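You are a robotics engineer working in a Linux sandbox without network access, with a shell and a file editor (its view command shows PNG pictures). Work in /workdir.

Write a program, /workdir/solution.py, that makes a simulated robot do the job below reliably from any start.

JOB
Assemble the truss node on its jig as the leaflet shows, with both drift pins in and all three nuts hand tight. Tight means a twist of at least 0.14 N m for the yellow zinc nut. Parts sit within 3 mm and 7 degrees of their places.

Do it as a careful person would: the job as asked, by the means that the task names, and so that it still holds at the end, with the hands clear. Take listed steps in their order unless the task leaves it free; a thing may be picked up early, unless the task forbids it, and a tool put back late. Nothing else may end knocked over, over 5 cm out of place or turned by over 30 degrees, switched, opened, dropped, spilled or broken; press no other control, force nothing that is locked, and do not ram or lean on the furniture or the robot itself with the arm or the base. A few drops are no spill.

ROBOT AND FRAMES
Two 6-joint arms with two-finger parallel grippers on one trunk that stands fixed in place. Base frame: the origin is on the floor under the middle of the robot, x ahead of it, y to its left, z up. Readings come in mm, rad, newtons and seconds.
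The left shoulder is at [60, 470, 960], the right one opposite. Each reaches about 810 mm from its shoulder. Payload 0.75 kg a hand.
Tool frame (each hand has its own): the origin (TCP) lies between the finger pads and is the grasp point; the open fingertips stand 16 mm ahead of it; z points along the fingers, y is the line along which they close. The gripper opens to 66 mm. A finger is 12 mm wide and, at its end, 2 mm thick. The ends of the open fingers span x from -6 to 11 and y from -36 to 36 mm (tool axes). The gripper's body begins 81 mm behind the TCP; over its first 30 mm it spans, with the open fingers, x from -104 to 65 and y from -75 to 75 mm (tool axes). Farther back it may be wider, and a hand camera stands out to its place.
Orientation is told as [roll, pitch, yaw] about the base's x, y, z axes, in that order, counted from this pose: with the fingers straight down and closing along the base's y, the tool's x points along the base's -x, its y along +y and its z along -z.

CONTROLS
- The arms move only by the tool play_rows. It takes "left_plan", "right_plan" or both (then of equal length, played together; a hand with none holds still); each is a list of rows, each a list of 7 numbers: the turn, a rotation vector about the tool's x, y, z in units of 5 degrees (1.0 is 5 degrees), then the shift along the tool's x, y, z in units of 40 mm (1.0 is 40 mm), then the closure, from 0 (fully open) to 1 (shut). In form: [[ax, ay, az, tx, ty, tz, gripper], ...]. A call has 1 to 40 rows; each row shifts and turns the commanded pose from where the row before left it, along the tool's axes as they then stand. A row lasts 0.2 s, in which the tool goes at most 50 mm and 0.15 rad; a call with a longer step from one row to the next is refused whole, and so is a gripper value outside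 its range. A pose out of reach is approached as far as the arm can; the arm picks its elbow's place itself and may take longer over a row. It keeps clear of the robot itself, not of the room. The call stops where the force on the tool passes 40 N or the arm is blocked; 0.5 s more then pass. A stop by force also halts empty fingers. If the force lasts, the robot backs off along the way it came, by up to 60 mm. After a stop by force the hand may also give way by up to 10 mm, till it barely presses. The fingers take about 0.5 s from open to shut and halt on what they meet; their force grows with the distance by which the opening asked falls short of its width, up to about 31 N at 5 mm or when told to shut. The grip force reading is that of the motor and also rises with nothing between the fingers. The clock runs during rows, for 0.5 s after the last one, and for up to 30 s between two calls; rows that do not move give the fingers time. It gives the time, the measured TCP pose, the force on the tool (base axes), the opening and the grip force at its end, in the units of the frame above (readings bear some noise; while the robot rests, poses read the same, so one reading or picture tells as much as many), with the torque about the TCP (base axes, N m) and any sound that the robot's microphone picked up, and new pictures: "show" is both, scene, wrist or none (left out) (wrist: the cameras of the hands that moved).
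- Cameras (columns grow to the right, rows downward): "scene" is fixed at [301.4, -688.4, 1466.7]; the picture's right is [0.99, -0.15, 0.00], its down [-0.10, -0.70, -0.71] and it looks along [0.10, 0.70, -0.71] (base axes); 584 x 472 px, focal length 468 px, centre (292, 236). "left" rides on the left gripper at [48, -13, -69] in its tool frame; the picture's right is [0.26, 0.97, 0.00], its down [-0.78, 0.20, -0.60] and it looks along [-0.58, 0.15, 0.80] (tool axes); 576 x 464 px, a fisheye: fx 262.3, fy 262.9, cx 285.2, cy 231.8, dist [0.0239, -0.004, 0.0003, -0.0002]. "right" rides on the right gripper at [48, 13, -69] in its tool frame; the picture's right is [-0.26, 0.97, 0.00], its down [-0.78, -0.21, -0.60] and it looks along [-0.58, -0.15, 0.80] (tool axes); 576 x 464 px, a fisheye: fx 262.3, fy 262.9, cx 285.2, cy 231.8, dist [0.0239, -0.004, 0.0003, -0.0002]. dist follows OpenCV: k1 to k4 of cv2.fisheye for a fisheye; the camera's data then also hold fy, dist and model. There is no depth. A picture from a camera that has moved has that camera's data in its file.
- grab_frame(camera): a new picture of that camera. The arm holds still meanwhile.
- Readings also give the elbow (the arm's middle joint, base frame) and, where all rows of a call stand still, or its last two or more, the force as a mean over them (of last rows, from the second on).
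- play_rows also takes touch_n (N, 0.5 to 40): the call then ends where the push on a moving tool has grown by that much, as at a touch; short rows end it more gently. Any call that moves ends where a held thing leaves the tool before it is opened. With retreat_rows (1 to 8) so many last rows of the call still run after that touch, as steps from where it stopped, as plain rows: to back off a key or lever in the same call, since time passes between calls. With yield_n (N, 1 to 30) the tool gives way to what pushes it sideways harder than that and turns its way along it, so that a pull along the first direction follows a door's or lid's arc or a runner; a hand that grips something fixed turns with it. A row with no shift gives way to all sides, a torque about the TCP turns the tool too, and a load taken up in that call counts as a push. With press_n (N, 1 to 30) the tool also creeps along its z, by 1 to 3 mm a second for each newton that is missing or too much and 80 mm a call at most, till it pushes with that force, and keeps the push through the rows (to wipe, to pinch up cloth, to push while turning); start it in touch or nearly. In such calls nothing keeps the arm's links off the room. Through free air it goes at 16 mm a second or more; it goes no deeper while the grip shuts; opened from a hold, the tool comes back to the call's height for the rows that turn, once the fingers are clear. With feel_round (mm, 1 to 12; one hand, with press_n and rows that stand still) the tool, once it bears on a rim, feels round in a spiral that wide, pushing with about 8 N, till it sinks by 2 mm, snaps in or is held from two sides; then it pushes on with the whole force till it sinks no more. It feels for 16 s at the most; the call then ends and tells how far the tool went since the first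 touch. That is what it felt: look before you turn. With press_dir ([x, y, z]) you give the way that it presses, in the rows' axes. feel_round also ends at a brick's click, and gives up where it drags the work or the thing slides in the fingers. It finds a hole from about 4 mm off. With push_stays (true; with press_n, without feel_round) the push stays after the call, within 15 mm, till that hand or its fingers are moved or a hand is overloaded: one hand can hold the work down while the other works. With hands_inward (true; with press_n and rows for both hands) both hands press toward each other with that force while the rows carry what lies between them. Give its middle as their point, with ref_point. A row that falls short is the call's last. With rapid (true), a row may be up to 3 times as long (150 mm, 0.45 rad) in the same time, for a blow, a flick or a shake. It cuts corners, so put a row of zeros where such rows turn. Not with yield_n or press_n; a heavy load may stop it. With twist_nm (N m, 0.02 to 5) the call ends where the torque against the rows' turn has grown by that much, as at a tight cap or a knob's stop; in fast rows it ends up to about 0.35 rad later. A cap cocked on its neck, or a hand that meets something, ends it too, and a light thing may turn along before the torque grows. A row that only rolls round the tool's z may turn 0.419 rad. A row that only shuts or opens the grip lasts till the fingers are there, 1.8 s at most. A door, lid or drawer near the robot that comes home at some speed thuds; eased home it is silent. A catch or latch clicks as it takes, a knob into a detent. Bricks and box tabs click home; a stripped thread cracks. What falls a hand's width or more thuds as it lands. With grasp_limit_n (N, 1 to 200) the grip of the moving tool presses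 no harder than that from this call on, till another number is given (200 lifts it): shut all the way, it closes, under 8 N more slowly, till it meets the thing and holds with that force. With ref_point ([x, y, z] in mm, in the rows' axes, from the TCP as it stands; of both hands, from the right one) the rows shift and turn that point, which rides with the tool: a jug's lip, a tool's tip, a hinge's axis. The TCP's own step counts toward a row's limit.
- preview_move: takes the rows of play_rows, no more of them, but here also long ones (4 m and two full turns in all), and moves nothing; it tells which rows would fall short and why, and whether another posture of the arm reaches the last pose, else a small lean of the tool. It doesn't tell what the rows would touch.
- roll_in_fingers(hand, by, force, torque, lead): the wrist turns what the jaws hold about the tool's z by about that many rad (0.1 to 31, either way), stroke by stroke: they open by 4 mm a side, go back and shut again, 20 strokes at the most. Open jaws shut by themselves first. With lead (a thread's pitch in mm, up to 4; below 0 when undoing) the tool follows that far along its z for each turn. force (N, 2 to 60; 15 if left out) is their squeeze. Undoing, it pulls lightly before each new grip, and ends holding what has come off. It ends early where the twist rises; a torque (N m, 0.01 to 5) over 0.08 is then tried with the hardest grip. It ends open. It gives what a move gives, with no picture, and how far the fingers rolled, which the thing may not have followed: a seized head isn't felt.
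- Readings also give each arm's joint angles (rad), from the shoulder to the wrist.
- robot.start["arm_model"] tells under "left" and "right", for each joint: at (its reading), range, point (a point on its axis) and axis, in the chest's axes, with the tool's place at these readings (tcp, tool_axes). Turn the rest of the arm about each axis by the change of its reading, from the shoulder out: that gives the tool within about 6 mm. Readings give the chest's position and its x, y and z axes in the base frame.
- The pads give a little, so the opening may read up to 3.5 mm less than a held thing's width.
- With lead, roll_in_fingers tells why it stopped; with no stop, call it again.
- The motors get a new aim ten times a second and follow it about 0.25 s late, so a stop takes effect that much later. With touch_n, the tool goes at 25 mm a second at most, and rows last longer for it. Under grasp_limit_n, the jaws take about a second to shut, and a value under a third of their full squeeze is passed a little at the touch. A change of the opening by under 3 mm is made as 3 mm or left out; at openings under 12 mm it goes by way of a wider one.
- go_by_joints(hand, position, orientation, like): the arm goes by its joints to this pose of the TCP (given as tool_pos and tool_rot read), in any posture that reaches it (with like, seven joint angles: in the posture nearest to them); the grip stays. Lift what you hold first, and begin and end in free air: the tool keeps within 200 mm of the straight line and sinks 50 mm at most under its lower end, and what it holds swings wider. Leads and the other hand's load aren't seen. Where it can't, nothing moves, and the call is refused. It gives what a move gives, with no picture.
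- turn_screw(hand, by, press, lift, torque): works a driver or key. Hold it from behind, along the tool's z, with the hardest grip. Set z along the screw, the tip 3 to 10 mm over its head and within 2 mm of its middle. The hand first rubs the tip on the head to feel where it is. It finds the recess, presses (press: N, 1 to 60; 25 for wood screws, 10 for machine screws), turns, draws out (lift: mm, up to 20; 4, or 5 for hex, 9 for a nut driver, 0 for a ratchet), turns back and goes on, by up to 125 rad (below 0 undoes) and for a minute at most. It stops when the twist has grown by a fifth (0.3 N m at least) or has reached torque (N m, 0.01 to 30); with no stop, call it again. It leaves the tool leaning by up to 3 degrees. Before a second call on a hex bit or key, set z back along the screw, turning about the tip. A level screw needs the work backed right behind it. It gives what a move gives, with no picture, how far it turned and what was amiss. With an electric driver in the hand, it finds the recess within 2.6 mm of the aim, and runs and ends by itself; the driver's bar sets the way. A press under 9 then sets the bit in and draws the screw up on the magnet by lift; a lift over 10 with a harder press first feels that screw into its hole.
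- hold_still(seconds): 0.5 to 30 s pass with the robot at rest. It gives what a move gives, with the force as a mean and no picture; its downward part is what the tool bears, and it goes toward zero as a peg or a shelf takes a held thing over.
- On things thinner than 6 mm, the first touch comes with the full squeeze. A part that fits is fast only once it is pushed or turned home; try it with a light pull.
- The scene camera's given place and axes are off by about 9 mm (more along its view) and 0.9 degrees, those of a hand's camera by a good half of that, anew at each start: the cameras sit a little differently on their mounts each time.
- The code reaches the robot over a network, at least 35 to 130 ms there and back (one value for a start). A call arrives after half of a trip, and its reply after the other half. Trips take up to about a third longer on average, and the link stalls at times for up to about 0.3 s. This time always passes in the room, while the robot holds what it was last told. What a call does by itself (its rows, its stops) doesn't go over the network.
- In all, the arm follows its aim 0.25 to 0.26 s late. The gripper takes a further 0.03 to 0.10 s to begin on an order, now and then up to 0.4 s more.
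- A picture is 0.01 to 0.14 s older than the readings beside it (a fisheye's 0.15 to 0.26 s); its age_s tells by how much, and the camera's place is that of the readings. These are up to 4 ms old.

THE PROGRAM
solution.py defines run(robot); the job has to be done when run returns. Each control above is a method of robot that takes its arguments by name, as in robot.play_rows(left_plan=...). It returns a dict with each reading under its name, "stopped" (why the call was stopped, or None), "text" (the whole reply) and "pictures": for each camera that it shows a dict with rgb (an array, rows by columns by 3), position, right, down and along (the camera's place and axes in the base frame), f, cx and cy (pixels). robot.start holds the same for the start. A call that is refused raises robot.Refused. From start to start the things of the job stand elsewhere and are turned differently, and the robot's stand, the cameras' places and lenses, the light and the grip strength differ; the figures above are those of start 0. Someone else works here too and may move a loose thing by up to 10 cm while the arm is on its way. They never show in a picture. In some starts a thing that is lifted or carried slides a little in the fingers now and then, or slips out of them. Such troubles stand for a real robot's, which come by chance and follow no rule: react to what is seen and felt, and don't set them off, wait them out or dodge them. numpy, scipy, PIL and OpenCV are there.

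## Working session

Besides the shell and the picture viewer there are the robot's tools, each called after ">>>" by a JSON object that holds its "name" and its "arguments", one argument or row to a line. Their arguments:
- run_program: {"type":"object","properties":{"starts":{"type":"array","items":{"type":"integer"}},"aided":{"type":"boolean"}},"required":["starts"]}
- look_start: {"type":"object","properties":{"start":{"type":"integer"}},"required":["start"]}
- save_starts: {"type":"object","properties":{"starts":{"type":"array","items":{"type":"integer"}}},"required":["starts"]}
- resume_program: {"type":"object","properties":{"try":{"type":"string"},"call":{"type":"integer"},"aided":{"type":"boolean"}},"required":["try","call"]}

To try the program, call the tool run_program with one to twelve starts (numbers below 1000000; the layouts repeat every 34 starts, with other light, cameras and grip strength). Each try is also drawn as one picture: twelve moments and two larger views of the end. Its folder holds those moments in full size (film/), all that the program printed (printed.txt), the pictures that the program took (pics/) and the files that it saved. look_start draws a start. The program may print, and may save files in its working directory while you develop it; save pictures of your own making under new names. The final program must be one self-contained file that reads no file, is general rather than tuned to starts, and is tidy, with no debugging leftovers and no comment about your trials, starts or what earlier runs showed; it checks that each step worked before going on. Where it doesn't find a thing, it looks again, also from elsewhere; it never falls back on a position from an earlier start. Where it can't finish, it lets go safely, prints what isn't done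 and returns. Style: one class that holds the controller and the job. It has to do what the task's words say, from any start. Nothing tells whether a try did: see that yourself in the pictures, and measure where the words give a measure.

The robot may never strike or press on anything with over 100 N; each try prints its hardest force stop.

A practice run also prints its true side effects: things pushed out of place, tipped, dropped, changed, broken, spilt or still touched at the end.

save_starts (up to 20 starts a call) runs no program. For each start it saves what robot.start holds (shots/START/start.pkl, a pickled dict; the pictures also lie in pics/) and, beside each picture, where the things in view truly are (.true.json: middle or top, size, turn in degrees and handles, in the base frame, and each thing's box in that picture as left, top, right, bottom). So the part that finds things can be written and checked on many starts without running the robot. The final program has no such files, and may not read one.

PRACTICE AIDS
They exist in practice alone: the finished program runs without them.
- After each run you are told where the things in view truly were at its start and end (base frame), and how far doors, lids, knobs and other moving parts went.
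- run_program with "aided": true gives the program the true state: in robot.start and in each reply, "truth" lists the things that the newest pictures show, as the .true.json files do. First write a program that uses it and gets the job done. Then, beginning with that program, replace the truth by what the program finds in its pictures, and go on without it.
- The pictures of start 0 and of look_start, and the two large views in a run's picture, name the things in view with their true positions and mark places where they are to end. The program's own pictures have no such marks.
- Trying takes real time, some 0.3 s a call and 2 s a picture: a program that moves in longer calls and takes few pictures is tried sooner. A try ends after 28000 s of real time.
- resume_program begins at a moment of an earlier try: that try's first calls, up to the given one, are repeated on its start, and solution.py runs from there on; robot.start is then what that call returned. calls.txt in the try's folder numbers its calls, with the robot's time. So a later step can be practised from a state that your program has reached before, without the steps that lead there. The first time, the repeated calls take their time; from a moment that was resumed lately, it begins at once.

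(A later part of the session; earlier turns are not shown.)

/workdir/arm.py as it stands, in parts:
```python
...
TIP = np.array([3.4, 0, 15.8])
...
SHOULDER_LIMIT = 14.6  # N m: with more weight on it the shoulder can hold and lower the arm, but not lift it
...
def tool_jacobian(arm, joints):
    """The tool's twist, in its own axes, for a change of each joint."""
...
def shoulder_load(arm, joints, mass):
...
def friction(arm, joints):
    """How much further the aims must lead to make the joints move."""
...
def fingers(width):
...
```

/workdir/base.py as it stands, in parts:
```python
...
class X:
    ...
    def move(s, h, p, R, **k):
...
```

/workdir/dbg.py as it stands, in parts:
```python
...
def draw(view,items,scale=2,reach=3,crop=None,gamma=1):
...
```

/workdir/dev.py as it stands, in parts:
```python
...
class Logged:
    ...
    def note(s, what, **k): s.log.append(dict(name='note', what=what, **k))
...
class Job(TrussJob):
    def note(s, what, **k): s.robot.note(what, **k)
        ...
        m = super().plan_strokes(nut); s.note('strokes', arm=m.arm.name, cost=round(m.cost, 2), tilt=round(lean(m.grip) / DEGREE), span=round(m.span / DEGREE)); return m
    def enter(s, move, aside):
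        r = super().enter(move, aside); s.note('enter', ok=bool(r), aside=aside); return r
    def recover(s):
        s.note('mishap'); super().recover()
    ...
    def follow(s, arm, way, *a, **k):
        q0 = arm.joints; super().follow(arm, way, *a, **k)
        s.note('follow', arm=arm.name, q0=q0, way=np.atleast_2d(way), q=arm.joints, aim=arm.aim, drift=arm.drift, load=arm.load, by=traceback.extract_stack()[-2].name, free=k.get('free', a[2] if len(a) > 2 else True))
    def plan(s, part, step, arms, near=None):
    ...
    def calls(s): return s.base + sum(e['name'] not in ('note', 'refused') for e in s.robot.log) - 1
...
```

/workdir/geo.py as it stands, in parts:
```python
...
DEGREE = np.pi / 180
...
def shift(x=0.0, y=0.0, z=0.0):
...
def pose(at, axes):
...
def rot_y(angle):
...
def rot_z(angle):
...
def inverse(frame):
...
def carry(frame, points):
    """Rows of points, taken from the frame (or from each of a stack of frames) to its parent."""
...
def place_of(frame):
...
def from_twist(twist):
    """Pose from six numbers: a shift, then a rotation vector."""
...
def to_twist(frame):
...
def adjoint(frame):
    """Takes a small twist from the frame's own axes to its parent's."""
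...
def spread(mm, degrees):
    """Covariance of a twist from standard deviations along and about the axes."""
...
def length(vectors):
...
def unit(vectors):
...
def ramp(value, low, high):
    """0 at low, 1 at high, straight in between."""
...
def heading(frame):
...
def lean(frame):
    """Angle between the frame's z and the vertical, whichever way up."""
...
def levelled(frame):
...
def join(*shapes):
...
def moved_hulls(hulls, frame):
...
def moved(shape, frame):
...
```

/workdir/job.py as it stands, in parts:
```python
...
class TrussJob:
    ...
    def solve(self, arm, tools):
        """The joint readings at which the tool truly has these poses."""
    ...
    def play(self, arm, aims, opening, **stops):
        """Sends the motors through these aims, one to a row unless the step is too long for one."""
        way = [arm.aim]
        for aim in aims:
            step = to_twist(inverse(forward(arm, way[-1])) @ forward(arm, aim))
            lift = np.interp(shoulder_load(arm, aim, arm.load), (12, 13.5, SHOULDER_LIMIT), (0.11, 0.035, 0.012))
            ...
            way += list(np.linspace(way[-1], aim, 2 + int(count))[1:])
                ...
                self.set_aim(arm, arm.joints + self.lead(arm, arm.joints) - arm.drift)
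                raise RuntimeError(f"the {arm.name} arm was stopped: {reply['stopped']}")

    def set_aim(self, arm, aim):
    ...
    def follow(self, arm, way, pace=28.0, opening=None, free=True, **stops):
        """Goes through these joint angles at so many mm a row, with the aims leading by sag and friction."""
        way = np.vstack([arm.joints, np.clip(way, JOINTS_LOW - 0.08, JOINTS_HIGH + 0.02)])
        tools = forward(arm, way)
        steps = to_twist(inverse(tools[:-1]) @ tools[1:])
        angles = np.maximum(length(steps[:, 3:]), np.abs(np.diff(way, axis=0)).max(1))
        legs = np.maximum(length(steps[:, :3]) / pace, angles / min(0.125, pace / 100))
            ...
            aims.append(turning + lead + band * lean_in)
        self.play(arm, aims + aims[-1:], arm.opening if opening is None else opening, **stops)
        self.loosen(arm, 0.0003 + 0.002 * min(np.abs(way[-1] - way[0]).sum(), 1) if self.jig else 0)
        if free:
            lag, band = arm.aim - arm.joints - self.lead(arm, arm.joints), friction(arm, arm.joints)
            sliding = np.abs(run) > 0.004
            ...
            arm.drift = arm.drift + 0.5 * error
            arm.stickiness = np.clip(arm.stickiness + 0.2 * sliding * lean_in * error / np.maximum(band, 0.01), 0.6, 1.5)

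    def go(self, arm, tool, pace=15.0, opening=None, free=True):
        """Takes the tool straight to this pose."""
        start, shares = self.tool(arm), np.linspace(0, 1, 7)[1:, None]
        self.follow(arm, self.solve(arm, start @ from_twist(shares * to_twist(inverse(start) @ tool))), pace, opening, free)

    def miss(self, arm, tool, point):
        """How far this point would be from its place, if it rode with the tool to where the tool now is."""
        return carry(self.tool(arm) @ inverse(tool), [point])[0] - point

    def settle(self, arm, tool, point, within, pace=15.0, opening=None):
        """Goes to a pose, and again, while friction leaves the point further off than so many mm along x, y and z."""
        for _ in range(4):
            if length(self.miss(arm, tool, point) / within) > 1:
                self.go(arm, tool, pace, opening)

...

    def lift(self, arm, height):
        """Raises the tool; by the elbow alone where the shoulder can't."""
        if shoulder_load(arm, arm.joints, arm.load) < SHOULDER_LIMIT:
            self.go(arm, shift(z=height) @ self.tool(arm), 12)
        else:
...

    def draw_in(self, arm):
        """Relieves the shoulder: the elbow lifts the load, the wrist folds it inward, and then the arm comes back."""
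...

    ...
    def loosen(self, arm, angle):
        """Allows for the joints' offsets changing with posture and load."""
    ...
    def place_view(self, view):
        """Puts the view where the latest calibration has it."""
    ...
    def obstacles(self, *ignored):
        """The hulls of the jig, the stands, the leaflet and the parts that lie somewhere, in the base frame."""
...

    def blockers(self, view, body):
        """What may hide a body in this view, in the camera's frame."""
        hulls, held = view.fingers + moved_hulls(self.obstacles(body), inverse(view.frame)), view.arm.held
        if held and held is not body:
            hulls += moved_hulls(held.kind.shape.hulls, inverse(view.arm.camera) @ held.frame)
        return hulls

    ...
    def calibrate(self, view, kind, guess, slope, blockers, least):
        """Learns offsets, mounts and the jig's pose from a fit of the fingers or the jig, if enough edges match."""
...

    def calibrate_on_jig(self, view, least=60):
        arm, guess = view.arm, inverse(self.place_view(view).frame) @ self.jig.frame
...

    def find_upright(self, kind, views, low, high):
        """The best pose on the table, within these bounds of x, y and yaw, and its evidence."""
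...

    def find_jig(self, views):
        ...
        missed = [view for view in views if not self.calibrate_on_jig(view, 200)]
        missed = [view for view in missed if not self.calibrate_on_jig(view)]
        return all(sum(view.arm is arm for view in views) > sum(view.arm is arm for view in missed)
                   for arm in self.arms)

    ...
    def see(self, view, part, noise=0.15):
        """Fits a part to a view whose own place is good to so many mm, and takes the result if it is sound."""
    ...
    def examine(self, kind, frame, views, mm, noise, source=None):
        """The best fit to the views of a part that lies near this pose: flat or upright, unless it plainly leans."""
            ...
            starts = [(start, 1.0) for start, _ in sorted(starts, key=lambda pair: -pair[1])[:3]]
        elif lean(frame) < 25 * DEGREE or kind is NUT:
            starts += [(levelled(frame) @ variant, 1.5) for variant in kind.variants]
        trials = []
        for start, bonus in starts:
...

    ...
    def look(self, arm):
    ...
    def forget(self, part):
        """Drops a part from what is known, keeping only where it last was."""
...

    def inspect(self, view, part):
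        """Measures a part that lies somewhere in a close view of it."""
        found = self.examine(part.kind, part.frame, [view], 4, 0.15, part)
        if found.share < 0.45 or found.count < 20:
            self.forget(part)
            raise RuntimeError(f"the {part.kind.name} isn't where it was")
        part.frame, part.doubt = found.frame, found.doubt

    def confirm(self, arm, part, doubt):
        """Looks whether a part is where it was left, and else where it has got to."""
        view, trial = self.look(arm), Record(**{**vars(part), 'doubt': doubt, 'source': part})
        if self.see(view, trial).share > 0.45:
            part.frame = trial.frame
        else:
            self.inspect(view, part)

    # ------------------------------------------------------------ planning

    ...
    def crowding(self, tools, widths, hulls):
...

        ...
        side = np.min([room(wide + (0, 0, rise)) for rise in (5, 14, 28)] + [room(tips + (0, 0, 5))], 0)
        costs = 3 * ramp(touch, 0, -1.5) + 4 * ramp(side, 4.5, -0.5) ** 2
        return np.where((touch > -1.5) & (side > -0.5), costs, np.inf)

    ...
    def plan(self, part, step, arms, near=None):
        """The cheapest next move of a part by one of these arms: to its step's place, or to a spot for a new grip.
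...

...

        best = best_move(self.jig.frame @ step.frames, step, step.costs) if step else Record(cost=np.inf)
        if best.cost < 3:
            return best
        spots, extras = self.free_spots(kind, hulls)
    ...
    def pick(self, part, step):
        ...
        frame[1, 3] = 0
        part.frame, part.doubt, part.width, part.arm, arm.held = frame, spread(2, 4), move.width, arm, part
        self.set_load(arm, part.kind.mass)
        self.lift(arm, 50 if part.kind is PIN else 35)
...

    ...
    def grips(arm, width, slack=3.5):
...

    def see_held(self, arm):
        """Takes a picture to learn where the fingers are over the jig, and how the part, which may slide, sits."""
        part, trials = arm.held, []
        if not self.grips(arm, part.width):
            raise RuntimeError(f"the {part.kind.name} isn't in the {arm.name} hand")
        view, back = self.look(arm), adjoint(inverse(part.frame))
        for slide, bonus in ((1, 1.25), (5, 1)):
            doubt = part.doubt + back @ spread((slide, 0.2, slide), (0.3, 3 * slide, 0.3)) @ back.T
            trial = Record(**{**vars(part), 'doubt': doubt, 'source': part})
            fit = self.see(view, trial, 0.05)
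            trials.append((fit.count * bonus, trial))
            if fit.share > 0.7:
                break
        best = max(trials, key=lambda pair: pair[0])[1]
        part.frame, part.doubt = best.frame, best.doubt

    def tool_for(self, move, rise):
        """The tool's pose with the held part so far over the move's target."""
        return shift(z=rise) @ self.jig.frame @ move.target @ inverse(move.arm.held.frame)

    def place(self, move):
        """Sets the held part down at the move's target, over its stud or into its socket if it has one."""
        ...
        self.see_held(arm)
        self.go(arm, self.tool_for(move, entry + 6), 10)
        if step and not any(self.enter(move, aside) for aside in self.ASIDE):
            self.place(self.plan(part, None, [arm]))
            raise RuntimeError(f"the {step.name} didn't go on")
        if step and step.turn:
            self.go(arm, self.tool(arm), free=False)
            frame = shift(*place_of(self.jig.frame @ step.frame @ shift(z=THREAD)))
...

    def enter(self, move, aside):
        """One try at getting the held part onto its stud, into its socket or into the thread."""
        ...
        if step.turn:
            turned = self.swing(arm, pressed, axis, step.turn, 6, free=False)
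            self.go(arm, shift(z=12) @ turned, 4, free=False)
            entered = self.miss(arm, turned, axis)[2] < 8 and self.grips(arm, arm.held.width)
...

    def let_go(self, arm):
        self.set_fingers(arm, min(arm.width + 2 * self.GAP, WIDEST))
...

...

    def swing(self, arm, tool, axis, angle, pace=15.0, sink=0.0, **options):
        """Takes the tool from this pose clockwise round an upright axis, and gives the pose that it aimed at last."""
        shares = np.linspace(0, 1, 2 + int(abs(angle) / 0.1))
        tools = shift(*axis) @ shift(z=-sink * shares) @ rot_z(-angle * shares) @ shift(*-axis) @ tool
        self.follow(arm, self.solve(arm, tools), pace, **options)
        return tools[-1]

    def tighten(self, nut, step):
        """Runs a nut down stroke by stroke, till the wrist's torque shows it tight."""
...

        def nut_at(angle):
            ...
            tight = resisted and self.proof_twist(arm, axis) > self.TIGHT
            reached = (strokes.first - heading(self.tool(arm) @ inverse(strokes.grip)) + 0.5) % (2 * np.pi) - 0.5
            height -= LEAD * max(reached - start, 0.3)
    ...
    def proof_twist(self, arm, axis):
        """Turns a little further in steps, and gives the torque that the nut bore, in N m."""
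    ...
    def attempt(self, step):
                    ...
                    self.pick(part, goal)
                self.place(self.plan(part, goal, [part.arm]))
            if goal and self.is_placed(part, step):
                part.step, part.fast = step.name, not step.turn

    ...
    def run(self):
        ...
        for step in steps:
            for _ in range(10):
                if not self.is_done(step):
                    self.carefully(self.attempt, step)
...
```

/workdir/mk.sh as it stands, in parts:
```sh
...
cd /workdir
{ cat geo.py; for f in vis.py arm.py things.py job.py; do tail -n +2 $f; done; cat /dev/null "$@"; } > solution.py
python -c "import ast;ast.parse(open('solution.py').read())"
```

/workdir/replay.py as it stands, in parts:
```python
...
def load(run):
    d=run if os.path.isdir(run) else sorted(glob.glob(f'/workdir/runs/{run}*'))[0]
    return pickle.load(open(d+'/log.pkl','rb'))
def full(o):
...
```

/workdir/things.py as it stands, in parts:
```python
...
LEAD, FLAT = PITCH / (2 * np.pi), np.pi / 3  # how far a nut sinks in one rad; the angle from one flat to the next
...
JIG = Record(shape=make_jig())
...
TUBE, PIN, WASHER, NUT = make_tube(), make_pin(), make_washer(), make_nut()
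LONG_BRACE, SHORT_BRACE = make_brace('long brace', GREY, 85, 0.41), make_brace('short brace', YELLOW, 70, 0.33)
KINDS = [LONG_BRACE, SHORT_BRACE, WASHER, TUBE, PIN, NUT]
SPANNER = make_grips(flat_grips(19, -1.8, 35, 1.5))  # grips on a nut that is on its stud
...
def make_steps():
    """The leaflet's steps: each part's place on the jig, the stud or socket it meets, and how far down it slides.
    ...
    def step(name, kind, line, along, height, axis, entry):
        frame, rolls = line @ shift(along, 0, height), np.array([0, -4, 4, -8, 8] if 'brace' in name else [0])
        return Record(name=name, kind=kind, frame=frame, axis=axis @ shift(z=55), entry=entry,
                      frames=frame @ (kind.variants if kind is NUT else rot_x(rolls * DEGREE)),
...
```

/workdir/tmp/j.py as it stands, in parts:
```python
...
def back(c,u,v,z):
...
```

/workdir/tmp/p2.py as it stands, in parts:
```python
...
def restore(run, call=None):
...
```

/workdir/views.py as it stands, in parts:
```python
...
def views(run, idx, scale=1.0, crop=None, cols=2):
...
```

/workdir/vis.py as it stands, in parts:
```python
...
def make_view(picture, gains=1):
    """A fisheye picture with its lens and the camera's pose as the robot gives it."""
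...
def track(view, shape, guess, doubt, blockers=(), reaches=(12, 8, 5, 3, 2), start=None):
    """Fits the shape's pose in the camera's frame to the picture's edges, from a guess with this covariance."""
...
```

View /workdir/tmp/o.png

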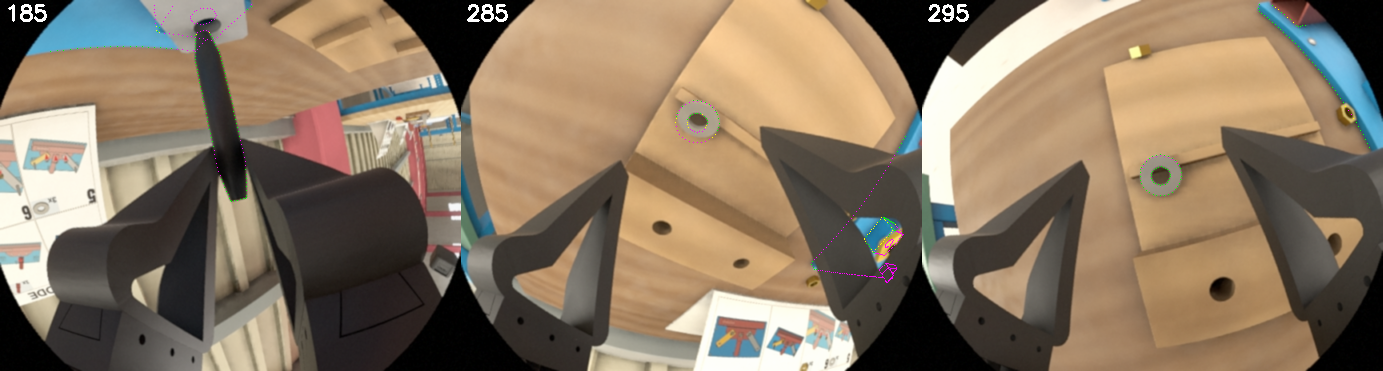

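```bash
cd /workdir && sed -n 110,135p geo.py; cat > tmp/h2.py <<'EOF'
__import__('sys').path.append('tmp')
from p2 import *
run='027_start20'; log=load(run); calls=[e for e in log if e['name']!='note']; j=restore(run,550); arm=j.arms[1]; ims=[]
for i in (567,570,572):
    n=next(e for e in log if e.get('view')==i and e['what']=='held'); cam=next(e for e in log if e.get('view')==i and e['what']=='jig')['camera']
    v=make_view(full(calls[i]['o'])['pictures']['right'],arm.gains); v.fingers=moved_hulls(fingers(n['width']).hulls,inverse(cam)); res=[]
    f=n['frame']; back=adjoint(inverse(f))
    for t in range(-40,41,10):
        g=inverse(cam)@shift(*place_of(f))@rot_y(t*DEGREE)@shift(*-place_of(f))@f
        fit=track(v,NUT.shape,g,back@spread((3,.3,3),(3,8,3))@back.T*1+spread(.3,1),v.fingers); res.append((fit.count,t,fit))
    print(i,[(t,round(c),round(x.share,2),round(to_twist(cam@x.placed@inverse(f))[4]/DEGREE)) for c,t,x in res])
    b=max(res,key=lambda r:r[0])[2]; ims.append(draw(v,[(NUT.shape,b.placed)],2,crop=110,gamma=0.8)); print((cam@b.placed).round(2)[:3])
cv2.imwrite('tmp/o.png',np.hstack(ims))
EOF
python tmp/h2.py
```

```text
def heading(frame):
    return np.arctan2(frame[..., 1, 0], frame[..., 0, 0])


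def lean(frame):
    """Angle between the frame's z and the vertical, whichever way up."""
    return np.arccos(np.minimum(np.abs(frame[..., 2, 2]), 1))


def levelled(frame):
    return shift(*place_of(frame)) @ rot_z(heading(frame))


# ---------------------------------------------------------------- shapes

BLUE, RED, YELLOW, ZINC, GREY, DARK, WOOD = range(7)


def grid(*axes):
    return np.stack(np.meshgrid(*axes), -1).reshape(-1, len(axes)).astype(float)


def ring(outline, z):
    return np.c_[np.asarray(outline, float), np.full(len(outline), float(z))]


567 [(-40, 40, np.float32(0.55), -47), (-30, 40, np.float32(0.54), -46), (-20, 26, np.float32(0.39), -18), (-10, 30, np.float32(0.4), -4), (0, 35, np.float32(0.47), 0), (10, 29, np.float32(0.39), 4), (20, 26, np.float32(0.36), 19), (30, 28, np.float32(0.38), 24), (40, 23, np.float32(0.3), 41)]
[[ 0.32  0.61  0.72  5.73]
 [ 0.87 -0.49  0.02  0.14]
 [ 0.36  0.62 -0.69 15.16]]
570 [(-40, 57, np.float32(0.77), -53), (-30, 25, np.float32(0.51), -29), (-20, 22, np.float32(0.47), -16), (-10, 31, np.float32(0.41), -3), (0, 31, np.float32(0.41), 1), (10, 30, np.float32(0.41), 5), (20, 27, np.float32(0.38), 18), (30, 23, np.float32(0.33), 29), (40, 19, np.float32(0.28), 39)]
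[[ 0.31  0.55  0.78  5.8 ]
 [ 0.86 -0.51  0.02  0.1 ]
 [ 0.4   0.66 -0.63 16.15]]
572 [(-40, 56, np.float32(0.83), -52), (-30, 23, np.float32(0.47), -29), (-20, 19, np.float32(0.3), -21), (-10, 29, np.float32(0.39), -5), (0, 31, np.float32(0.42), 0), (10, 32, np.float32(0.44), 4), (20, 26, np.float32(0.37), 16), (30, 22, np.float32(0.33), 29), (40, 25, np.float32(0.34), 38)]
[[ 0.31  0.56  0.77  5.75]
 [ 0.87 -0.5   0.02  0.11]
 [ 0.39  0.66 -0.64 16.44]]
```

View /workdir/tmp/o.png

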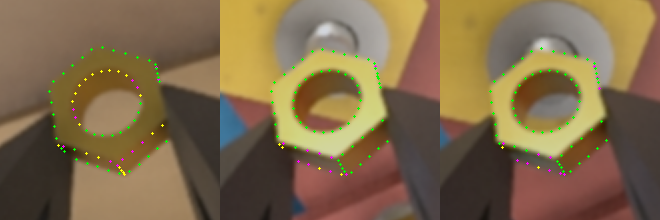

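```bash
cd /workdir && python show.py 027_start15 -q | grep -E "^==|stopped|enter|strokes|proof|inspect nut" | awk '/nut call/{f=1} f' | cut -c1-165 | sed 's/  */ /g'
```

```text
== middle nut call 377 index 377
 inspect nut v380 share 0.63 n 50 change [-0.31 -0.94 1.24] at [ 551.6 -145.77 758.46] onjig [142.17 -79.07 18.37] yaw -125.9 lean 0.0
 enter {'ok': True, 'aside': (0, 0)}
 inspect nut v406 share 0.71 n 63 change [-0.04 0.05 0.06] at [483.91 -67.06 802.12] onjig [74.96 0.05 62.06] yaw -160.4 lean 0.5
== middle nut call 406 index 406
 strokes {'arm': 'right', 'cost': np.float64(1.68), 'tilt': 10, 'span': 120}
497 play_rows swing/follow/follow/play 40 t 937.5 right [488.1, -70.8, 806.8] w 18.2 F [-0.2, -0.3, 2.5] stopped in row 40 (right hand): the torque grew by the amoun
 proof {'twist': np.float64(0.48), 'width': 19.0}
 inspect nut v507 share 0.60 n 41 change [-0.07 -0.09 -0.77] at [483.89 -67.2 791.3 ] onjig [74.93 -0.09 51.23] yaw -2.7 lean 0.1
== left nut call 507 index 507
 inspect nut v510 share 0.91 n 72 change [ 0.2 0.79 -0.74] at [ 331.27 -266.58 746.36] onjig [ -78.9 -198.55 6.38] yaw -46.0 lean 0.0
 enter {'ok': True, 'aside': (0, 0)}
 inspect nut v530 share 0.73 n 65 change [-0.03 -0.02 -0.02] at [475.7 -0.01 802.06] onjig [67.15 67.16 61.98] yaw 24.5 lean 0.7
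== left nut call 530 index 530
 strokes {'arm': 'right', 'cost': np.float64(3.53), 'tilt': 20, 'span': 60}
708 play_rows swing/follow/follow/play 27 t 1421.7 right [476.9, -4.0, 807.2] w 18.0 F [-3.3, -2.3, 0.9] stopped in row 27 (right hand): the torque grew by the amoun
 proof {'twist': np.float64(-0.0), 'width': 18.0}
719 play_rows swing/follow/follow/play 23 t 1439.3 right [476.6, -4.2, 806.7] w 18.0 F [1.2, 1.9, -0.3] stopped in row 8 (right hand): the torque grew by the amount 
 proof {'twist': np.float64(0.38), 'width': 18.2}
 inspect nut v729 share 0.78 n 60 change [ 0.02 0.01 -0.42] at [475.76 0.02 791.66] onjig [67.2 67.18 51.58] yaw 54.1 lean 0.1
== right nut call 729 index 729
 inspect nut v732 share 0.78 n 70 change [ 0.2 -0.05 0.15] at [ 533.53 -533.31 746.09] onjig [ 121.73 -466.5 6.05] yaw -105.2 lean 0.0
 enter {'ok': True, 'aside': (0, 0)}
 inspect nut v753 share 0.72 n 57 change [-0.1 0.07 -0.01] at [ 476.43 -134.27 802.05] onjig [ 67.07 -67.11 61.99] yaw -105.0 lean 0.2
== right nut call 753 index 753
 strokes {'arm': 'right', 'cost': np.float64(0.84), 'tilt': 0, 'span': 240}
803 play_rows swing/follow/follow/play 35 t 1700.2 right [478.7, -140.9, 806.6] w 18.0 F [1.1, 0.5, 0.5] stopped in row 30 (right hand): the torque grew by the amoun
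 proof {'twist': np.float64(0.41), 'width': 18.2}
 inspect nut v813 share 0.64 n 49 change [-0.18 -0.03 -0.87] at [ 476.35 -134.37 791.2 ] onjig [ 67. -67.2 51.13] yaw -76.3 lean 0.1
```

```bash
cd /workdir && python show.py 027_start15 -q | grep -E "^==|stopped|enter" | head -32 | cut -c1-150 | sed 's/  */ /g'; python show.py 027_start20 463 474 -v | cut -c1-140| sed 's/  */ /g'
```

```text
== tube strut call 0 index 0
== tube strut call 49 index 49
 enter {'ok': True, 'aside': (0, 0)}
== long brace call 76 index 76
== long brace call 97 index 97
 enter {'ok': False, 'aside': (0, 0)}
 enter {'ok': False, 'aside': (0, 0)}
 enter {'ok': False, 'aside': (1.2, 0)}
 enter {'ok': False, 'aside': (-1.2, 0)}
153 play_rows go/follow/follow/play 11 t 261.4 right [516.0, 35.5, 811.4] w 39.6 F [2.2, 2.4, -1.4] stopped in row 11 (right hand): the force on the t
== long brace call 155 index 155
169 play_rows go/follow/follow/play 12 t 289.8 right [515.9, 35.0, 800.9] w 39.6 F [3.7, 4.2, -3.4] stopped in row 12 (right hand): the force on the t
171 play_rows lift/follow/follow/play 9 t 293.2 right [533.7, 57.5, 847.0] w 0.0 F [1.4, 2.2, 0.4] stopped in row 9 (right hand): the held thing left 
== long brace call 173 index 173
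191 play_rows lift/follow/follow/play 9 t 328.3 right [509.7, 45.4, 791.0] w 39.6 F [3.4, 3.0, -1.4] stopped in row 7 (right hand): the force on the t
193 play_rows lift/follow/follow/play 9 t 330.8 right [512.8, 51.3, 801.4] w 39.6 F [11.4, 12.9, -2.6] stopped in row 6 (right hand): the force on the
195 play_rows lift/follow/follow/play 9 t 333.5 right [531.9, 68.8, 845.3] w 0.0 F [-0.2, -1.1, -3.5] stopped in row 7 (right hand): the held thing le
== long brace call 197 index 197
== short brace call 205 index 205
== short brace call 224 index 224
 enter {'ok': True, 'aside': (0, 0)}
== left drift pin call 249 index 249
 enter {'ok': True, 'aside': (0, 0)}
== right drift pin call 272 index 272
 enter {'ok': True, 'aside': (0, 0)}
== middle washer call 298 index 298
 enter {'ok': True, 'aside': (0, 0)}
== left washer call 324 index 324
 enter {'ok': True, 'aside': (0, 0)}
== right washer call 351 index 351
 enter {'ok': True, 'aside': (0, 0)}
== middle nut call 377 index 377
 jig v463 share 0.85 n 52 change [0. 0. 0.] [0. 0. 0.]
 held nut v463 share 0.78 n 58 change [-0.37 -0.03 -0.29] [-0.38 -0.37 -0.68] w 18.3
 plan nut held True right cost 0.05 -> left nut [67.18 67.18 52. ] toolz [0. 0. 1.] took 0.0
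464 go_by_joints attempt/place/travel/set_aim 0 t 874.4 right [621.4, -182.9, 801.0] w 18.3 F [-0.3, -0.6, -3.9] 
465 play_rows travel/follow/follow/play 17 t 878.5 right [429.0, 45.6, 844.7] w 18.3 F [-1.3, -2.0, 0.8] 
 jig v466 share 0.70 n 122 change [-0.31 -0.32 -0.29] [-0.01 -0.07 -0.02]
 held nut v466 share 0.92 n 70 change [ 0.15 -0.01 -0.1 ] [ 0.09 -0.54 0.07] w 18.3
467 play_rows go/follow/follow/play 6 t 880.4 right [428.7, 43.1, 828.3] w 18.3 F [-1.8, -1.6, 0.9] 
 go place miss [-0.76 -0.6 1.26] turn [ 0.16 -0.08 -0.21] z 823.4
 jig v468 share 0.80 n 105 change [-0.04 -0.35 -0.14] [ 0.02 -0.03 -0.01]
 held nut v468 share 0.81 n 61 change [ 0.08 0. -0.16] [0.04 0.03 0.05] w 18.3
469 play_rows go/follow/follow/play 4 t 881.9 right [428.9, 43.1, 823.9] w 18.3 F [-5.9, -7.9, 1.1] 
 go settle miss [-0.28 -0.9 0.08] turn [ 0.1 0.17 -0.1 ] z 820.3
470 play_rows go/follow/follow/play 3 t 883.1 right [428.9, 44.2, 824.2] w 18.3 F [0.3, -1.5, 1.6] 
 go settle miss [-0.42 0.3 0.33] turn [-0.08 -0.2 -0.16] z 820.3
471 play_rows go/follow/follow/play 6 t 884.4 right [429.5, 45.5, 820.1] w 18.3 F [-1.8, -2.6, -0.2] stopped in row 4 (right hand): the forc
472 go_by_joints follow/follow/play/set_aim 0 t 885.2 right [429.4, 45.4, 820.1] w 18.3 F [-2.0, -0.6, -6.2] 
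 mishap {}
473 play_rows go/follow/follow/play 7 t 887.2 right [431.9, 45.4, 858.7] w 0.0 F [-1.5, -3.6, -0.7] stopped in row 6 (right hand): the held 
474 go_by_joints follow/follow/play/set_aim 0 t 888.0 right [432.0, 45.3, 858.8] w 0.0 F [-1.9, -0.8, -1.7] 
 mishap {}
```

```bash
cd /workdir && python show.py 027_start15 97 204 | grep -v "jig v" | cut -c1-135 | sed 's/  */ /g' | awk 'NR<26 || NR>44'; python views.py 027_start15 110 114 117 -c=3 -s=0.8 2>&1 | tail -1
```

```text
== long brace call 97 index 97
 plan long brace held False right cost 11.08 -> long brace [113.14 113.14 40. ] toolz [-0. 0.64 -0.77] took 0.3
 inspect long brace v102 share 0.99 n 126 change [ 1.95 -0.45 0.51] at [410.21 42.21 796.5 ] onjig [ 1.95 109.54 56.46] yaw 90.1 
 plan long brace held False right cost 11.02 -> long brace [113.14 113.14 40. ] toolz [-0.01 0.64 -0.77] took 0.2
 go pick miss [-0.16 0.25 0.17] turn [-0.08 0.07 -0.38] z 832.8
 go settle miss [-0.78 -0.17 0.36] turn [ 0.05 -0.14 -0.22] z 822.8
 go pick miss [ 0.36 -0.12 1.82] turn [ 0.28 -0.21 0.01] z 810.8
 go pick miss [-0.56 -0.44 0.51] turn [-0.16 -0.01 0.23] z 809.3
 go lift miss [-0.08 -0. 1.22] turn [ 0.13 -0.14 0.04] z 845.6
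 held long brace v109 share 0.69 n 111 change [0.36 0.26 1.26] [ 0.38 -0. -0.27] w 39.6
 plan long brace held True right cost 7.60 -> long brace [113.14 113.14 40. ] toolz [0. 0. 1.] took 0.1
 held long brace v112 share 0.77 n 124 change [ 0.01 -0.04 -0.01] [-0.11 0.01 0.05] w 39.6
 go place miss [0.93 0.52 0.62] turn [ 0.21 -0.28 0.02] z 823.1
 held long brace v114 share 0.87 n 140 change [-0.03 -0.01 -0. ] [-0.04 0. 0.02] w 39.6
 go settle miss [-1.28 0.05 -2.32] turn [-0.22 0.39 -0.11] z 820.0
 go settle miss [-1.14 -0.76 -3.5 ] turn [-0.01 0.27 -0.07] z 820.0
 go settle miss [-0.12 -1.03 -1.43] turn [ 0.31 0.36 -0.1 ] z 820.0
 go settle miss [-1.92 -0.33 -4.06] turn [-0.16 0.14 -0.29] z 820.0
 go enter miss [0.11 0.28 4.32] turn [ 0.01 -0.38 0.07] z 809.0
 held long brace v120 share 0.85 n 137 change [-0. -0.01 0.01] [-0.03 0.01 -0.01] w 39.6
 go enter miss [-1.38 -0.73 -8.66] turn [-0.05 0.76 0. ] z 824.1
 enter {'ok': False, 'aside': (0, 0)}
 held long brace v122 share 0.87 n 141 change [ 0.03 -0.01 -0.02] [-0.01 -0.13 0.03] w 39.6
 go settle miss [-1.19 -0.93 -5.43] turn [-0.08 0.45 -0. ] z 820.1
 go settle miss [-0.38 -1.35 -3.44] turn [0.16 0.59 0.15] z 820.1
 go settle miss [-0.94 0.29 -1.88] turn [-0.08 0.22 0.06] z 820.1
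 go enter miss [ 0.96 2.21 10.4 ] turn [-0.18 -0.99 0.08] z 809.1
 held long brace v144 share 0.85 n 138 change [-0. -0.01 -0.01] [-0.02 0.02 0.03] w 39.6
 go enter miss [-0.81 1.78 -1.77] turn [-0.12 -0.25 -0.16] z 824.0
 enter {'ok': False, 'aside': (-1.2, 0)}
 held long brace v146 share 0.87 n 140 change [ 0.01 0. -0.01] [ 0. -0. -0.01] w 39.6
 go settle miss [ 0.28 -1.76 2.04] turn [0.08 0.04 0.09] z 820.0
 go settle miss [ 1.43 -0.73 4.62] turn [ 0.12 -0.19 0.13] z 820.0
 go settle miss [2.39 1.71 8.4 ] turn [-0.12 -0.66 -0.2 ] z 820.0
 go settle miss [0.71 1.86 5.77] turn [-0.11 -0.62 -0.04] z 820.0
 go enter miss [0.72 2.44 9.12] turn [-0.04 -0.99 0.2 ] z 809.0
 held long brace v152 share 0.86 n 140 change [-0.03 0. 0.02] [0. 0.1 0. ] w 39.6
153 play_rows go/follow/follow/play 11 t 261.4 right [516.0, 35.5, 811.4] w 39.6 F [2.2, 2.4, -1.4] stopped in row 11 (right hand): the
 mishap {}
== long brace call 155 index 155
 plan long brace held True right cost 7.53 -> long brace [113.14 113.14 40. ] toolz [0. 0. 1.] took 0.2
 held long brace v160 share 0.84 n 137 change [-0.18 0.03 0.12] [0.02 0.8 0.04] w 39.6
 go place miss [1.23 0.69 0.21] turn [ 0.04 -0.22 0.03] z 823.0
 held long brace v162 share 0.87 n 140 change [-0.01 0.01 0.01] [ 0.03 0.01 -0.02] w 39.6
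 go settle miss [1.19 0.19 0.65] turn [ 0.18 -0.27 0.1 ] z 820.0
 go settle miss [-0.98 -0.04 -1.41] turn [-0.1 0.26 -0.28] z 820.0
 go settle miss [-1.04 -0.09 -1.42] turn [-0.13 0.23 -0.12] z 820.0
 go settle miss [0.14 0.92 0.39] turn [-0.13 -0.33 -0.15] z 820.0
 go enter miss [1.34 2.13 4.84] turn [-0.15 -0.68 -0.13] z 809.0
 held long brace v168 share 0.85 n 138 change [-0.61 -0.02 0.51] [0.03 3.63 0.07] w 39.6
169 play_rows go/follow/follow/play 12 t 289.8 right [515.9, 35.0, 800.9] w 39.6 F [3.7, 4.2, -3.4] stopped in row 12 (right hand): the
 mishap {}
171 play_rows lift/follow/follow/play 9 t 293.2 right [533.7, 57.5, 847.0] w 0.0 F [1.4, 2.2, 0.4] stopped in row 9 (right hand): the h
 mishap {}
== long brace call 173 index 173
 parts [('short brace', [550.0, 310.0, 767.0], np.float32(0.9)), ('washer', [511.0, -392.0, 759.0], np.float32(0.71)), ('washer', [51
 plan long brace held False right cost 19.43 -> long brace [113.14 113.14 40. ] toolz [ 0.35 0.54 -0.77] took 0.3
 inspect long brace v186 share 0.98 n 129 change [-0.49 -1.78 -0.01] at [510.44 52.9 780.71] onjig [102.29 119.63 40.64] yaw 56.6 
 plan long brace held False right cost 19.02 -> long brace [113.14 113.14 40. ] toolz [ 0.35 0.54 -0.77] took 0.2
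 go pick miss [-0.17 0.77 -0.38] turn [-0.02 0.02 -0.19] z 814.2
 go settle miss [-0.03 0.36 -0.1 ] turn [0.08 0.11 0.12] z 804.2
 go pick miss [ 0.08 -0.18 -0.18] turn [ 0.17 -0.1 -0.12] z 792.2
191 play_rows lift/follow/follow/play 9 t 328.3 right [509.7, 45.4, 791.0] w 39.6 F [3.4, 3.0, -1.4] stopped in row 7 (right hand): the
 mishap {}
193 play_rows lift/follow/follow/play 9 t 330.8 right [512.8, 51.3, 801.4] w 39.6 F [11.4, 12.9, -2.6] stopped in row 6 (right hand): t
 mishap {}
195 play_rows lift/follow/follow/play 9 t 333.5 right [531.9, 68.8, 845.3] w 0.0 F [-0.2, -1.1, -3.5] stopped in row 7 (right hand): th
 mishap {}
== long brace call 197 index 197
IndexError: list index out of range
```

```bash
cd /workdir && cat > tmp/b1.py <<'EOF'
from replay import *
S={s.kind.name:s for s in make_steps()[:3]}
for run in sys.argv[1:]:
  for d in sorted(glob.glob(f'runs/{run}*')):
    out=[]
    for e in load(d):
        if e.get('what')=='inspect' and e.get('confirm') and e['kind'] in S:
            s=S[e['kind']]; k=s.kind; m=(carry(inverse(s.frame)@e['onjig'],k.ends)); m=m[np.argsort(m[:,0])]-k.ends[::-1]
            out.append(f"{e['kind'][:5]} {e['share']:.2f} near {m[0].round(1)} far {m[1].round(1)}")
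    print(d[5:],' | '.join(out).replace('  ',' '))
EOF
python tmp/b1.py 026 027; cat > tmp/b2.py <<'EOF'
from replay import *
import collections
C=collections.defaultdict(list)
for s in range(34):
    for f in glob.glob(f'/workdir/shots/{s}/pics/*.true.json')[:1]:
        j=json.load(open(f))
        if s==0: print({k:(v if k!='things' else len(v)) for k,v in j.items()})
EOF
python tmp/b2.py; ls tmp/*.pkl | head -30; grep -n "jig" tmp/s2.py | head
```

```text
026_start0 
026_start11 tube 0.76 near [-0.9 0.9 0. ] far [-0.9 1.2 0.2] | long 0.98 near [-0.1 -1.1 0.4] far [-0.1 -1.  0.2] | short 0.94 near [0.4 0.1 0.6] far [ 0.4 -0.2 0.7]
026_start15 tube 0.80 near [-0.8 1.1 0.3] far [-0.8 0.9 0.4] | long 0.98 near [-0. -0.2 0.7] far [-0.  0.4 0.7]
026_start20 tube 0.76 near [0.3 0.9 0.6] far [0.3 0.8 0.4] | long 0.97 near [-0.8 -0.1 0.9] far [-0.8 -0.3 -0.3] | short 0.99 near [0.3 1.2 0.7] far [0.3 0.8 0. ]
027_start0 tube 0.53 near [-0.3 -0.3 -0.1] far [-0.3 0.2 0.4] | long 0.98 near [0.4 0.3 0.4] far [0.4 0.2 0.1] | short 0.97 near [ 0.1 -0.  1. ] far [0.1 0.3 0.1]
027_start11 tube 0.75 near [ 0.8 -0.7 -0.6] far [ 0.8 -1.2 0.9] | long 0.98 near [0.4 0.4 0.4] far [0.4 0.2 0.2] | short 0.95 near [0.4 0.2 0.5] far [0.4 0.2 0.6]
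027_start15 tube 0.72 near [-0.  1.  0.5] far [-0. -0.6 0.4] | short 1.00 near [0. 1.1 0.6] far [0. 1. 0.3]
027_start20 tube 0.77 near [0.1 1. 0.7] far [0.1 0.8 0.4] | long 0.99 near [0.2 1.1 0.7] far [0.2 0.5 0.2] | short 0.99 near [-0.5 0.9 0.8] far [-0.5 1.2 -0. ]
{'time_s': 0.0, 'things': 13}
tmp/V7.pkl
tmp/fing1.pkl
tmp/fing2.pkl
tmp/j11.pkl
tmp/j14.pkl
tmp/j15.pkl
tmp/j16.pkl
tmp/j25.pkl
tmp/j26.pkl
tmp/j27.pkl
tmp/j28.pkl
tmp/j29.pkl
tmp/j31.pkl
tmp/j4.pkl
tmp/j7.pkl
tmp/jig1.pkl
tmp/jig2.pkl
tmp/jig3.pkl
tmp/sv_010_start14.pkl
tmp/sv_010_start15.pkl
tmp/sv_010_start16.pkl
tmp/sv_010_start25.pkl
tmp/sv_010_start26.pkl
tmp/sv_010_start27.pkl
tmp/sv_010_start28.pkl
tmp/sv_010_start29.pkl
tmp/sv_010_start31.pkl
tmp/sv_010_start4.pkl
tmp/sv_010_start7.pkl
tmp/views11.pkl
```

```bash
cd /workdir && cp job.py old/job_v4.py && python - <<'EOF'
s=open('job.py').read()
def rep(a,b,n=1):
    global s
    assert s.count(a)==n,(s.count(a),a)
    s=s.replace(a,b)
def between(a,b,new):
    global s
    i=s.index(a); k=s.index(b,i); s=s[:i]+new+s[k:]
rep('''        """Sends the motors through these aims, one to a row unless the step is too long for one."""''',
    '''        """Sends the motors through these aims, one to a row if the step allows; gives why they stopped, or None."""''')
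rep("""                raise RuntimeError(f"the {arm.name} arm was stopped: {reply['stopped']}")
""","""                return reply['stopped']
        return None
""")
rep('''        """Goes through these joint angles at so many mm a row, with the aims leading by sag and friction."""
''','''        """Goes through these joint angles at so many mm a row, with the aims leading by sag and friction.

        A free move teaches the leads, and a stop in it is a mishap; any other move gives why it stopped, or None.
        """
''')
rep("""        self.play(arm, aims + aims[-1:], arm.opening if opening is None else opening, **stops)
        self.loosen(arm, 0.0003 + 0.002 * min(np.abs(way[-1] - way[0]).sum(), 1) if self.jig else 0)
        if free:
""","""        stop = self.play(arm, aims + aims[-1:], arm.opening if opening is None else opening, **stops)
        self.loosen(arm, 0.0003 + 0.002 * min(np.abs(way[-1] - way[0]).sum(), 1) if self.jig else 0)
        if free and stop:
            raise RuntimeError(f'the {arm.name} arm was {stop}')
        if free:
""")
rep("""            arm.stickiness = np.clip(arm.stickiness + 0.2 * sliding * lean_in * error / np.maximum(band, 0.01), 0.6, 1.5)
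""","""            arm.stickiness += 0.2 * sliding * lean_in * error / np.maximum(band, 0.01)
            arm.stickiness = np.clip(arm.stickiness, 0.6, 1.5)
        return stop
""")
between("    def go(self, arm","    def miss(self",'''    def go(self, arm, tool, pace=15.0, opening=None, free=True):
        """Takes the tool straight to this pose; elbow and wrist make up for a shoulder too burdened to lift."""
        start, shares = self.tool(arm), np.linspace(0, 1, 7)[1:, None]
        way = self.solve(arm, start @ from_twist(shares * to_twist(inverse(start) @ tool)))
        if shoulder_load(arm, arm.joints, arm.load) > SHOULDER_LIMIT - 0.3:
            slopes = tool_jacobian(arm, arm.joints + arm.offsets) * np.repeat([1, 80], 3)[:, None]
            instead = np.insert(np.linalg.lstsq(np.delete(slopes, 1, 1), -slopes[:, 1], rcond=None)[0], 1, 1)
            way += np.outer(np.maximum(arm.joints[1] - way[:, 1], 0), instead)
        self.follow(arm, way, pace, opening, free)

''')
between("    def lift(self, arm","    def draw_in",'''    def lift(self, arm, height):
        self.go(arm, shift(z=height) @ self.tool(arm), 12)

''')
rep("""    def blockers(self, view, body):
        \"\"\"What may hide a body in this view, in the camera's frame.\"\"\"
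        hulls, held = view.fingers + moved_hulls(self.obstacles(body), inverse(view.frame)), view.arm.held
        if held and held is not body:
""","""    def blockers(self, view, *bodies):
        \"\"\"What may hide these bodies in this view, in the camera's frame.\"\"\"
        hulls, held = view.fingers + moved_hulls(self.obstacles(*bodies), inverse(view.frame)), view.arm.held
        if held and held is not bodies[0]:
""")
between("    def calibrate_on_jig","    def find_upright",'''    def calibrate_on_jig(self, view, least):
        """A hand with a pin often sees little of the jig, so the braces on it then serve as well."""
        arm, guess = view.arm, inverse(self.place_view(view).frame) @ self.jig.frame
        braces = [part for part in self.parts if part.step and part.kind in BRACES and arm.held and arm.held.kind is PIN]
        shape = join(JIG.shape, *(moved(part.kind.shape, inverse(self.jig.frame) @ part.frame) for part in braces))
        slope = np.eye(len(self.doubt))[-6:]
        slope[:, arm.slot] = -adjoint(inverse(arm.camera @ guess)) @ tool_jacobian(arm, view.joints + arm.offsets)
        blockers = self.blockers(view, self.jig, *braces)
        return self.calibrate(view, Record(shape=shape, probe=JIG.probe), guess, slope, blockers, least)

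''')
rep("if not self.calibrate_on_jig(view)]","if not self.calibrate_on_jig(view, 60)]")
rep("        self.calibrate_on_jig(view)\n","        self.calibrate_on_jig(view, 15)\n")
rep("""        elif lean(frame) < 25 * DEGREE or kind is NUT:
            starts += [(levelled(frame) @ variant, 1.5) for variant in kind.variants]
""","""        elif kind is not PIN or lean(frame) < 25 * DEGREE:
            starts += [(levelled(frame) @ variant, 1.5) for variant in kind.variants]
        if kind in (WASHER, NUT):
            starts += [(mirrored(levelled(frame) @ variant, place_of(views[0].frame)), 0.8) for variant in kind.variants]
""")
between("    def inspect(self","    # ------------------------------------------------------------ planning",'''    def inspect(self, view, part):
        """Measures a part that lies somewhere in a close view of it."""
        found = self.examine(part.kind, part.frame, [view], 4, 0.15, part)
        if found.share < 0.45 or found.count < 20:
            self.forget(part)
            raise RuntimeError(f"the {part.kind.name} isn't where it was")
        part.frame, part.doubt = found.frame, found.doubt

    def confirm(self, arm, part, doubt):
        """Looks whether a part is where it was left, and else where it has got to."""
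        view, trial = self.look(arm), Record(**{**vars(part), 'doubt': doubt, 'source': part})
        fit = self.see(view, trial)
        if fit.share < 0.7:
            self.inspect(view, part) if fit.share < 0.45 else None
''')
between("        if fit.share < 0.7:\n            self.inspect(view, part) if","    # ------------------------------------------------------------ planning",'''        if fit.share > 0.7 or (fit.share > 0.45 and 1.4 * fit.count
                               > self.examine(part.kind, part.frame, [view], 4, 0.15, part).count):
            part.frame = trial.frame
        else:
            self.inspect(view, part)

''')
rep("costs = 3 * ramp(touch, 0, -1.5) + 4 * ramp(side, 4.5, -0.5) ** 2","costs = 0.5 * ramp(touch, 5, 0) + 3 * ramp(touch, 0, -1.5) + 4 * ramp(side, 4.5, -0.5) ** 2")
rep("        if best.cost < 3:\n","        if best.cost < 3.5:\n")
between("    def see_held","    def tool_for",'''    def see_held(self, arm):
        """Takes a picture to learn where the fingers are over the jig, and how the part, which may slide, sits."""
        part, trials = arm.held, []
        if not self.grips(arm, part.width):
            raise RuntimeError(f"the {part.kind.name} isn't in the {arm.name} hand")
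        view, back = self.look(arm), adjoint(inverse(part.frame))
        for slide, pivot, bonus, least in ((1, 0, 1.25, 0), (5, 0, 1, 0), (3, -0.8, 0.9, 0.65), (3, 0.8, 0.9, 0.65)):
            doubt = part.doubt + back @ spread((slide, 0.2, slide), (0.3, 3 * slide, 0.3)) @ back.T
            frame = shift(*TIP) @ rot_y(pivot) @ shift(*-TIP) @ part.frame
            trial = Record(**{**vars(part), 'frame': frame, 'doubt': doubt, 'source': part})
            fit = self.see(view, trial, 0.05)
            trials.append((fit.count * bonus * (fit.share >= least), trial))
            if fit.share > 0.7:
                break
        best = max(trials, key=lambda pair: pair[0])[1]
        part.frame, part.doubt = best.frame, best.doubt

''')
between("        self.go(arm, self.tool_for(move, entry + 6), 10)","        if step and step.turn:",'''        self.go(arm, self.tool_for(move, entry + 6), 10)
        if step and not self.enter(move):
            step.misses, part.misses = step.misses + 1, part.misses + 1
            self.go(arm, self.tool_for(move, entry + 10), 8)
            raise RuntimeError(f"the {step.name} didn't go on")
''')
between("    def enter(self","    def let_go",'''    def enter(self, move):
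        """One try at getting the held part onto its stud, into its socket or into the thread."""
        arm, step = move.arm, move.step
        axis, aside = place_of(self.jig.frame @ step.axis), shift(*self.ASIDE[step.misses % len(self.ASIDE)])
        self.see_held(arm)
        over = aside @ self.tool_for(move, step.entry + 3)
        self.settle(arm, over, axis, (0.7, 0.7, 2.5), 6)
        if length(self.miss(arm, over, axis)[:2]) > 3:
            return False
        if step.turn:
            return self.catch_thread(arm, shift(z=-7.5) @ over, axis, step.turn)
        for push in (8, 13):
            self.go(arm, aside @ self.tool_for(move, step.entry - push), 4, free=False)
            self.see_held(arm)
            depth = -self.miss(arm, self.tool_for(move, step.entry), axis)[2]
            if not 1.5 < depth < 5:
                break
        return depth >= 5

    def catch_thread(self, arm, pressed, axis, turn):
        """Presses the held nut on its stud and turns it; it has caught if it then withstands a light pull."""
        self.go(arm, pressed, 4, free=False)
        self.swing(arm, pressed, axis, turn, 6, free=False)
        low = self.tool(arm)
        self.go(arm, shift(z=7) @ low, 4, free=False)
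        return self.miss(arm, low, axis)[2] < 3 and self.grips(arm, arm.held.width)

''')
rep("""        part.frame, part.doubt, part.width, part.arm, arm.held = frame, spread(2, 4), move.width, arm, part
""","""        part.frame, part.doubt, part.width, part.misses = frame, spread(2, 4), move.width, 0
        part.arm, arm.held = arm, part
""")
between("    def swing(self","    def tighten",'''    def swing(self, arm, tool, axis, angle, pace=15.0, sink=0.0, **options):
        """Takes the tool from this pose clockwise round an upright axis, sinking so far on the way."""
        shares = np.linspace(0, 1, 2 + int(abs(angle) / 0.1))
        tools = shift(*axis) @ shift(z=-sink * shares) @ rot_z(-angle * shares) @ shift(*-axis) @ tool
        return self.follow(arm, self.solve(arm, tools), pace, **options)

''')
between("            try:\n                self.swing","            reached = ",'''            stop = self.swing(arm, nut_at(start) @ strokes.grip, axis, span, 6 if height < LEAD * (span + 1) else 15,
                              np.clip(height, 0, LEAD * span), free=False, twist_nm=0.15)
            stops += bool(stop)
            tight = (stop or arm.twist > 0.15) and self.proof_twist(arm, axis) > self.TIGHT
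''')
rep("""        for _ in range(4):
            tool = self.swing(arm, tool, axis, 0.05, free=False)
""","""        for angle in np.arange(4) * 0.05:
            self.swing(arm, shift(*axis) @ rot_z(-angle) @ shift(*-axis) @ tool, axis, 0.05, free=False)
""")
rep("""                self.place(self.plan(part, goal, [part.arm]))
""","""                self.place(self.plan(part, goal if part.misses < 3 else None, [part.arm]))
""")
rep("for _ in range(10):\n                if not self.is_done","for _ in range(20):\n                if not self.is_done")
open('job.py','w').write(s)
s=open('things.py').read()
rep("KINDS = [LONG_BRACE","BRACES = [LONG_BRACE, SHORT_BRACE]\nKINDS = [LONG_BRACE")
rep("axis=axis @ shift(z=55), entry=entry,","axis=axis @ shift(z=55), entry=entry, misses=0,")
open('things.py','w').write(s)
s=open('geo.py').read()
rep("""    return shift(*place_of(frame)) @ rot_z(heading(frame))
""","""    return shift(*place_of(frame)) @ rot_z(heading(frame))


def mirrored(frame, eye):
    \"\"\"The other pose in which a flat thing has nearly the same outline from this eye.\"\"\"
    sight = unit(eye - place_of(frame))
    flip = np.eye(3) - 2 * np.outer(sight, sight)
    return pose(place_of(frame), flip @ frame[:3, :3] * (1, 1, -1))
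""")
open('geo.py','w').write(s)
s=open('dev.py').read()
rep("""    def enter(s, move, aside):
        r = super().enter(move, aside); s.note('enter', ok=bool(r), aside=aside); return r
""","""    def enter(s, move):
        r = super().enter(move); s.note('enter', ok=bool(r), misses=move.step.misses); return r
""")
rep("q0 = arm.joints; super().follow(arm, way, *a, **k)","q0 = arm.joints; r = super().follow(arm, way, *a, **k)")
rep("free=k.get('free', a[2] if len(a) > 2 else True))","free=k.get('free', a[2] if len(a) > 2 else True)); return r")
open('dev.py','w').write(s)
EOF
grep -n "^def join" -A12 geo.py; grep -n "^def moved" -A8 geo.py | head -24
```

```text
196:def join(*shapes):
197-    out = Record(hulls=[hull for shape in shapes for hull in shape.hulls])
198-    for name in ('points', 'tangent', 'face_a', 'face_b', 'paint', 'crease'):
199-        setattr(out, name, np.concatenate([getattr(shape, name) for shape in shapes]))
200-    return out
201-
202-
203-def moved_hulls(hulls, frame):
204-    back = inverse(frame)
205-    return [Record(planes=hull.planes @ back, corners=carry(frame, hull.corners), paint=hull.paint) for hull in hulls]
206-
207-
208-def moved(shape, frame):
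203:def moved_hulls(hulls, frame):
204-    back = inverse(frame)
205-    return [Record(planes=hull.planes @ back, corners=carry(frame, hull.corners), paint=hull.paint) for hull in hulls]
206-
207-
208:def moved(shape, frame):
209-    turn = frame[:3, :3].T
210-    return Record(points=carry(frame, shape.points), tangent=shape.tangent @ turn, face_a=shape.face_a @ turn,
211-                  face_b=shape.face_b @ turn, paint=shape.paint, crease=shape.crease,
212-                  hulls=moved_hulls(shape.hulls, frame))
213-
214-
215-def distance(points, hulls):
216-    """About how far each point lies outside the hulls; below zero inside."""
```

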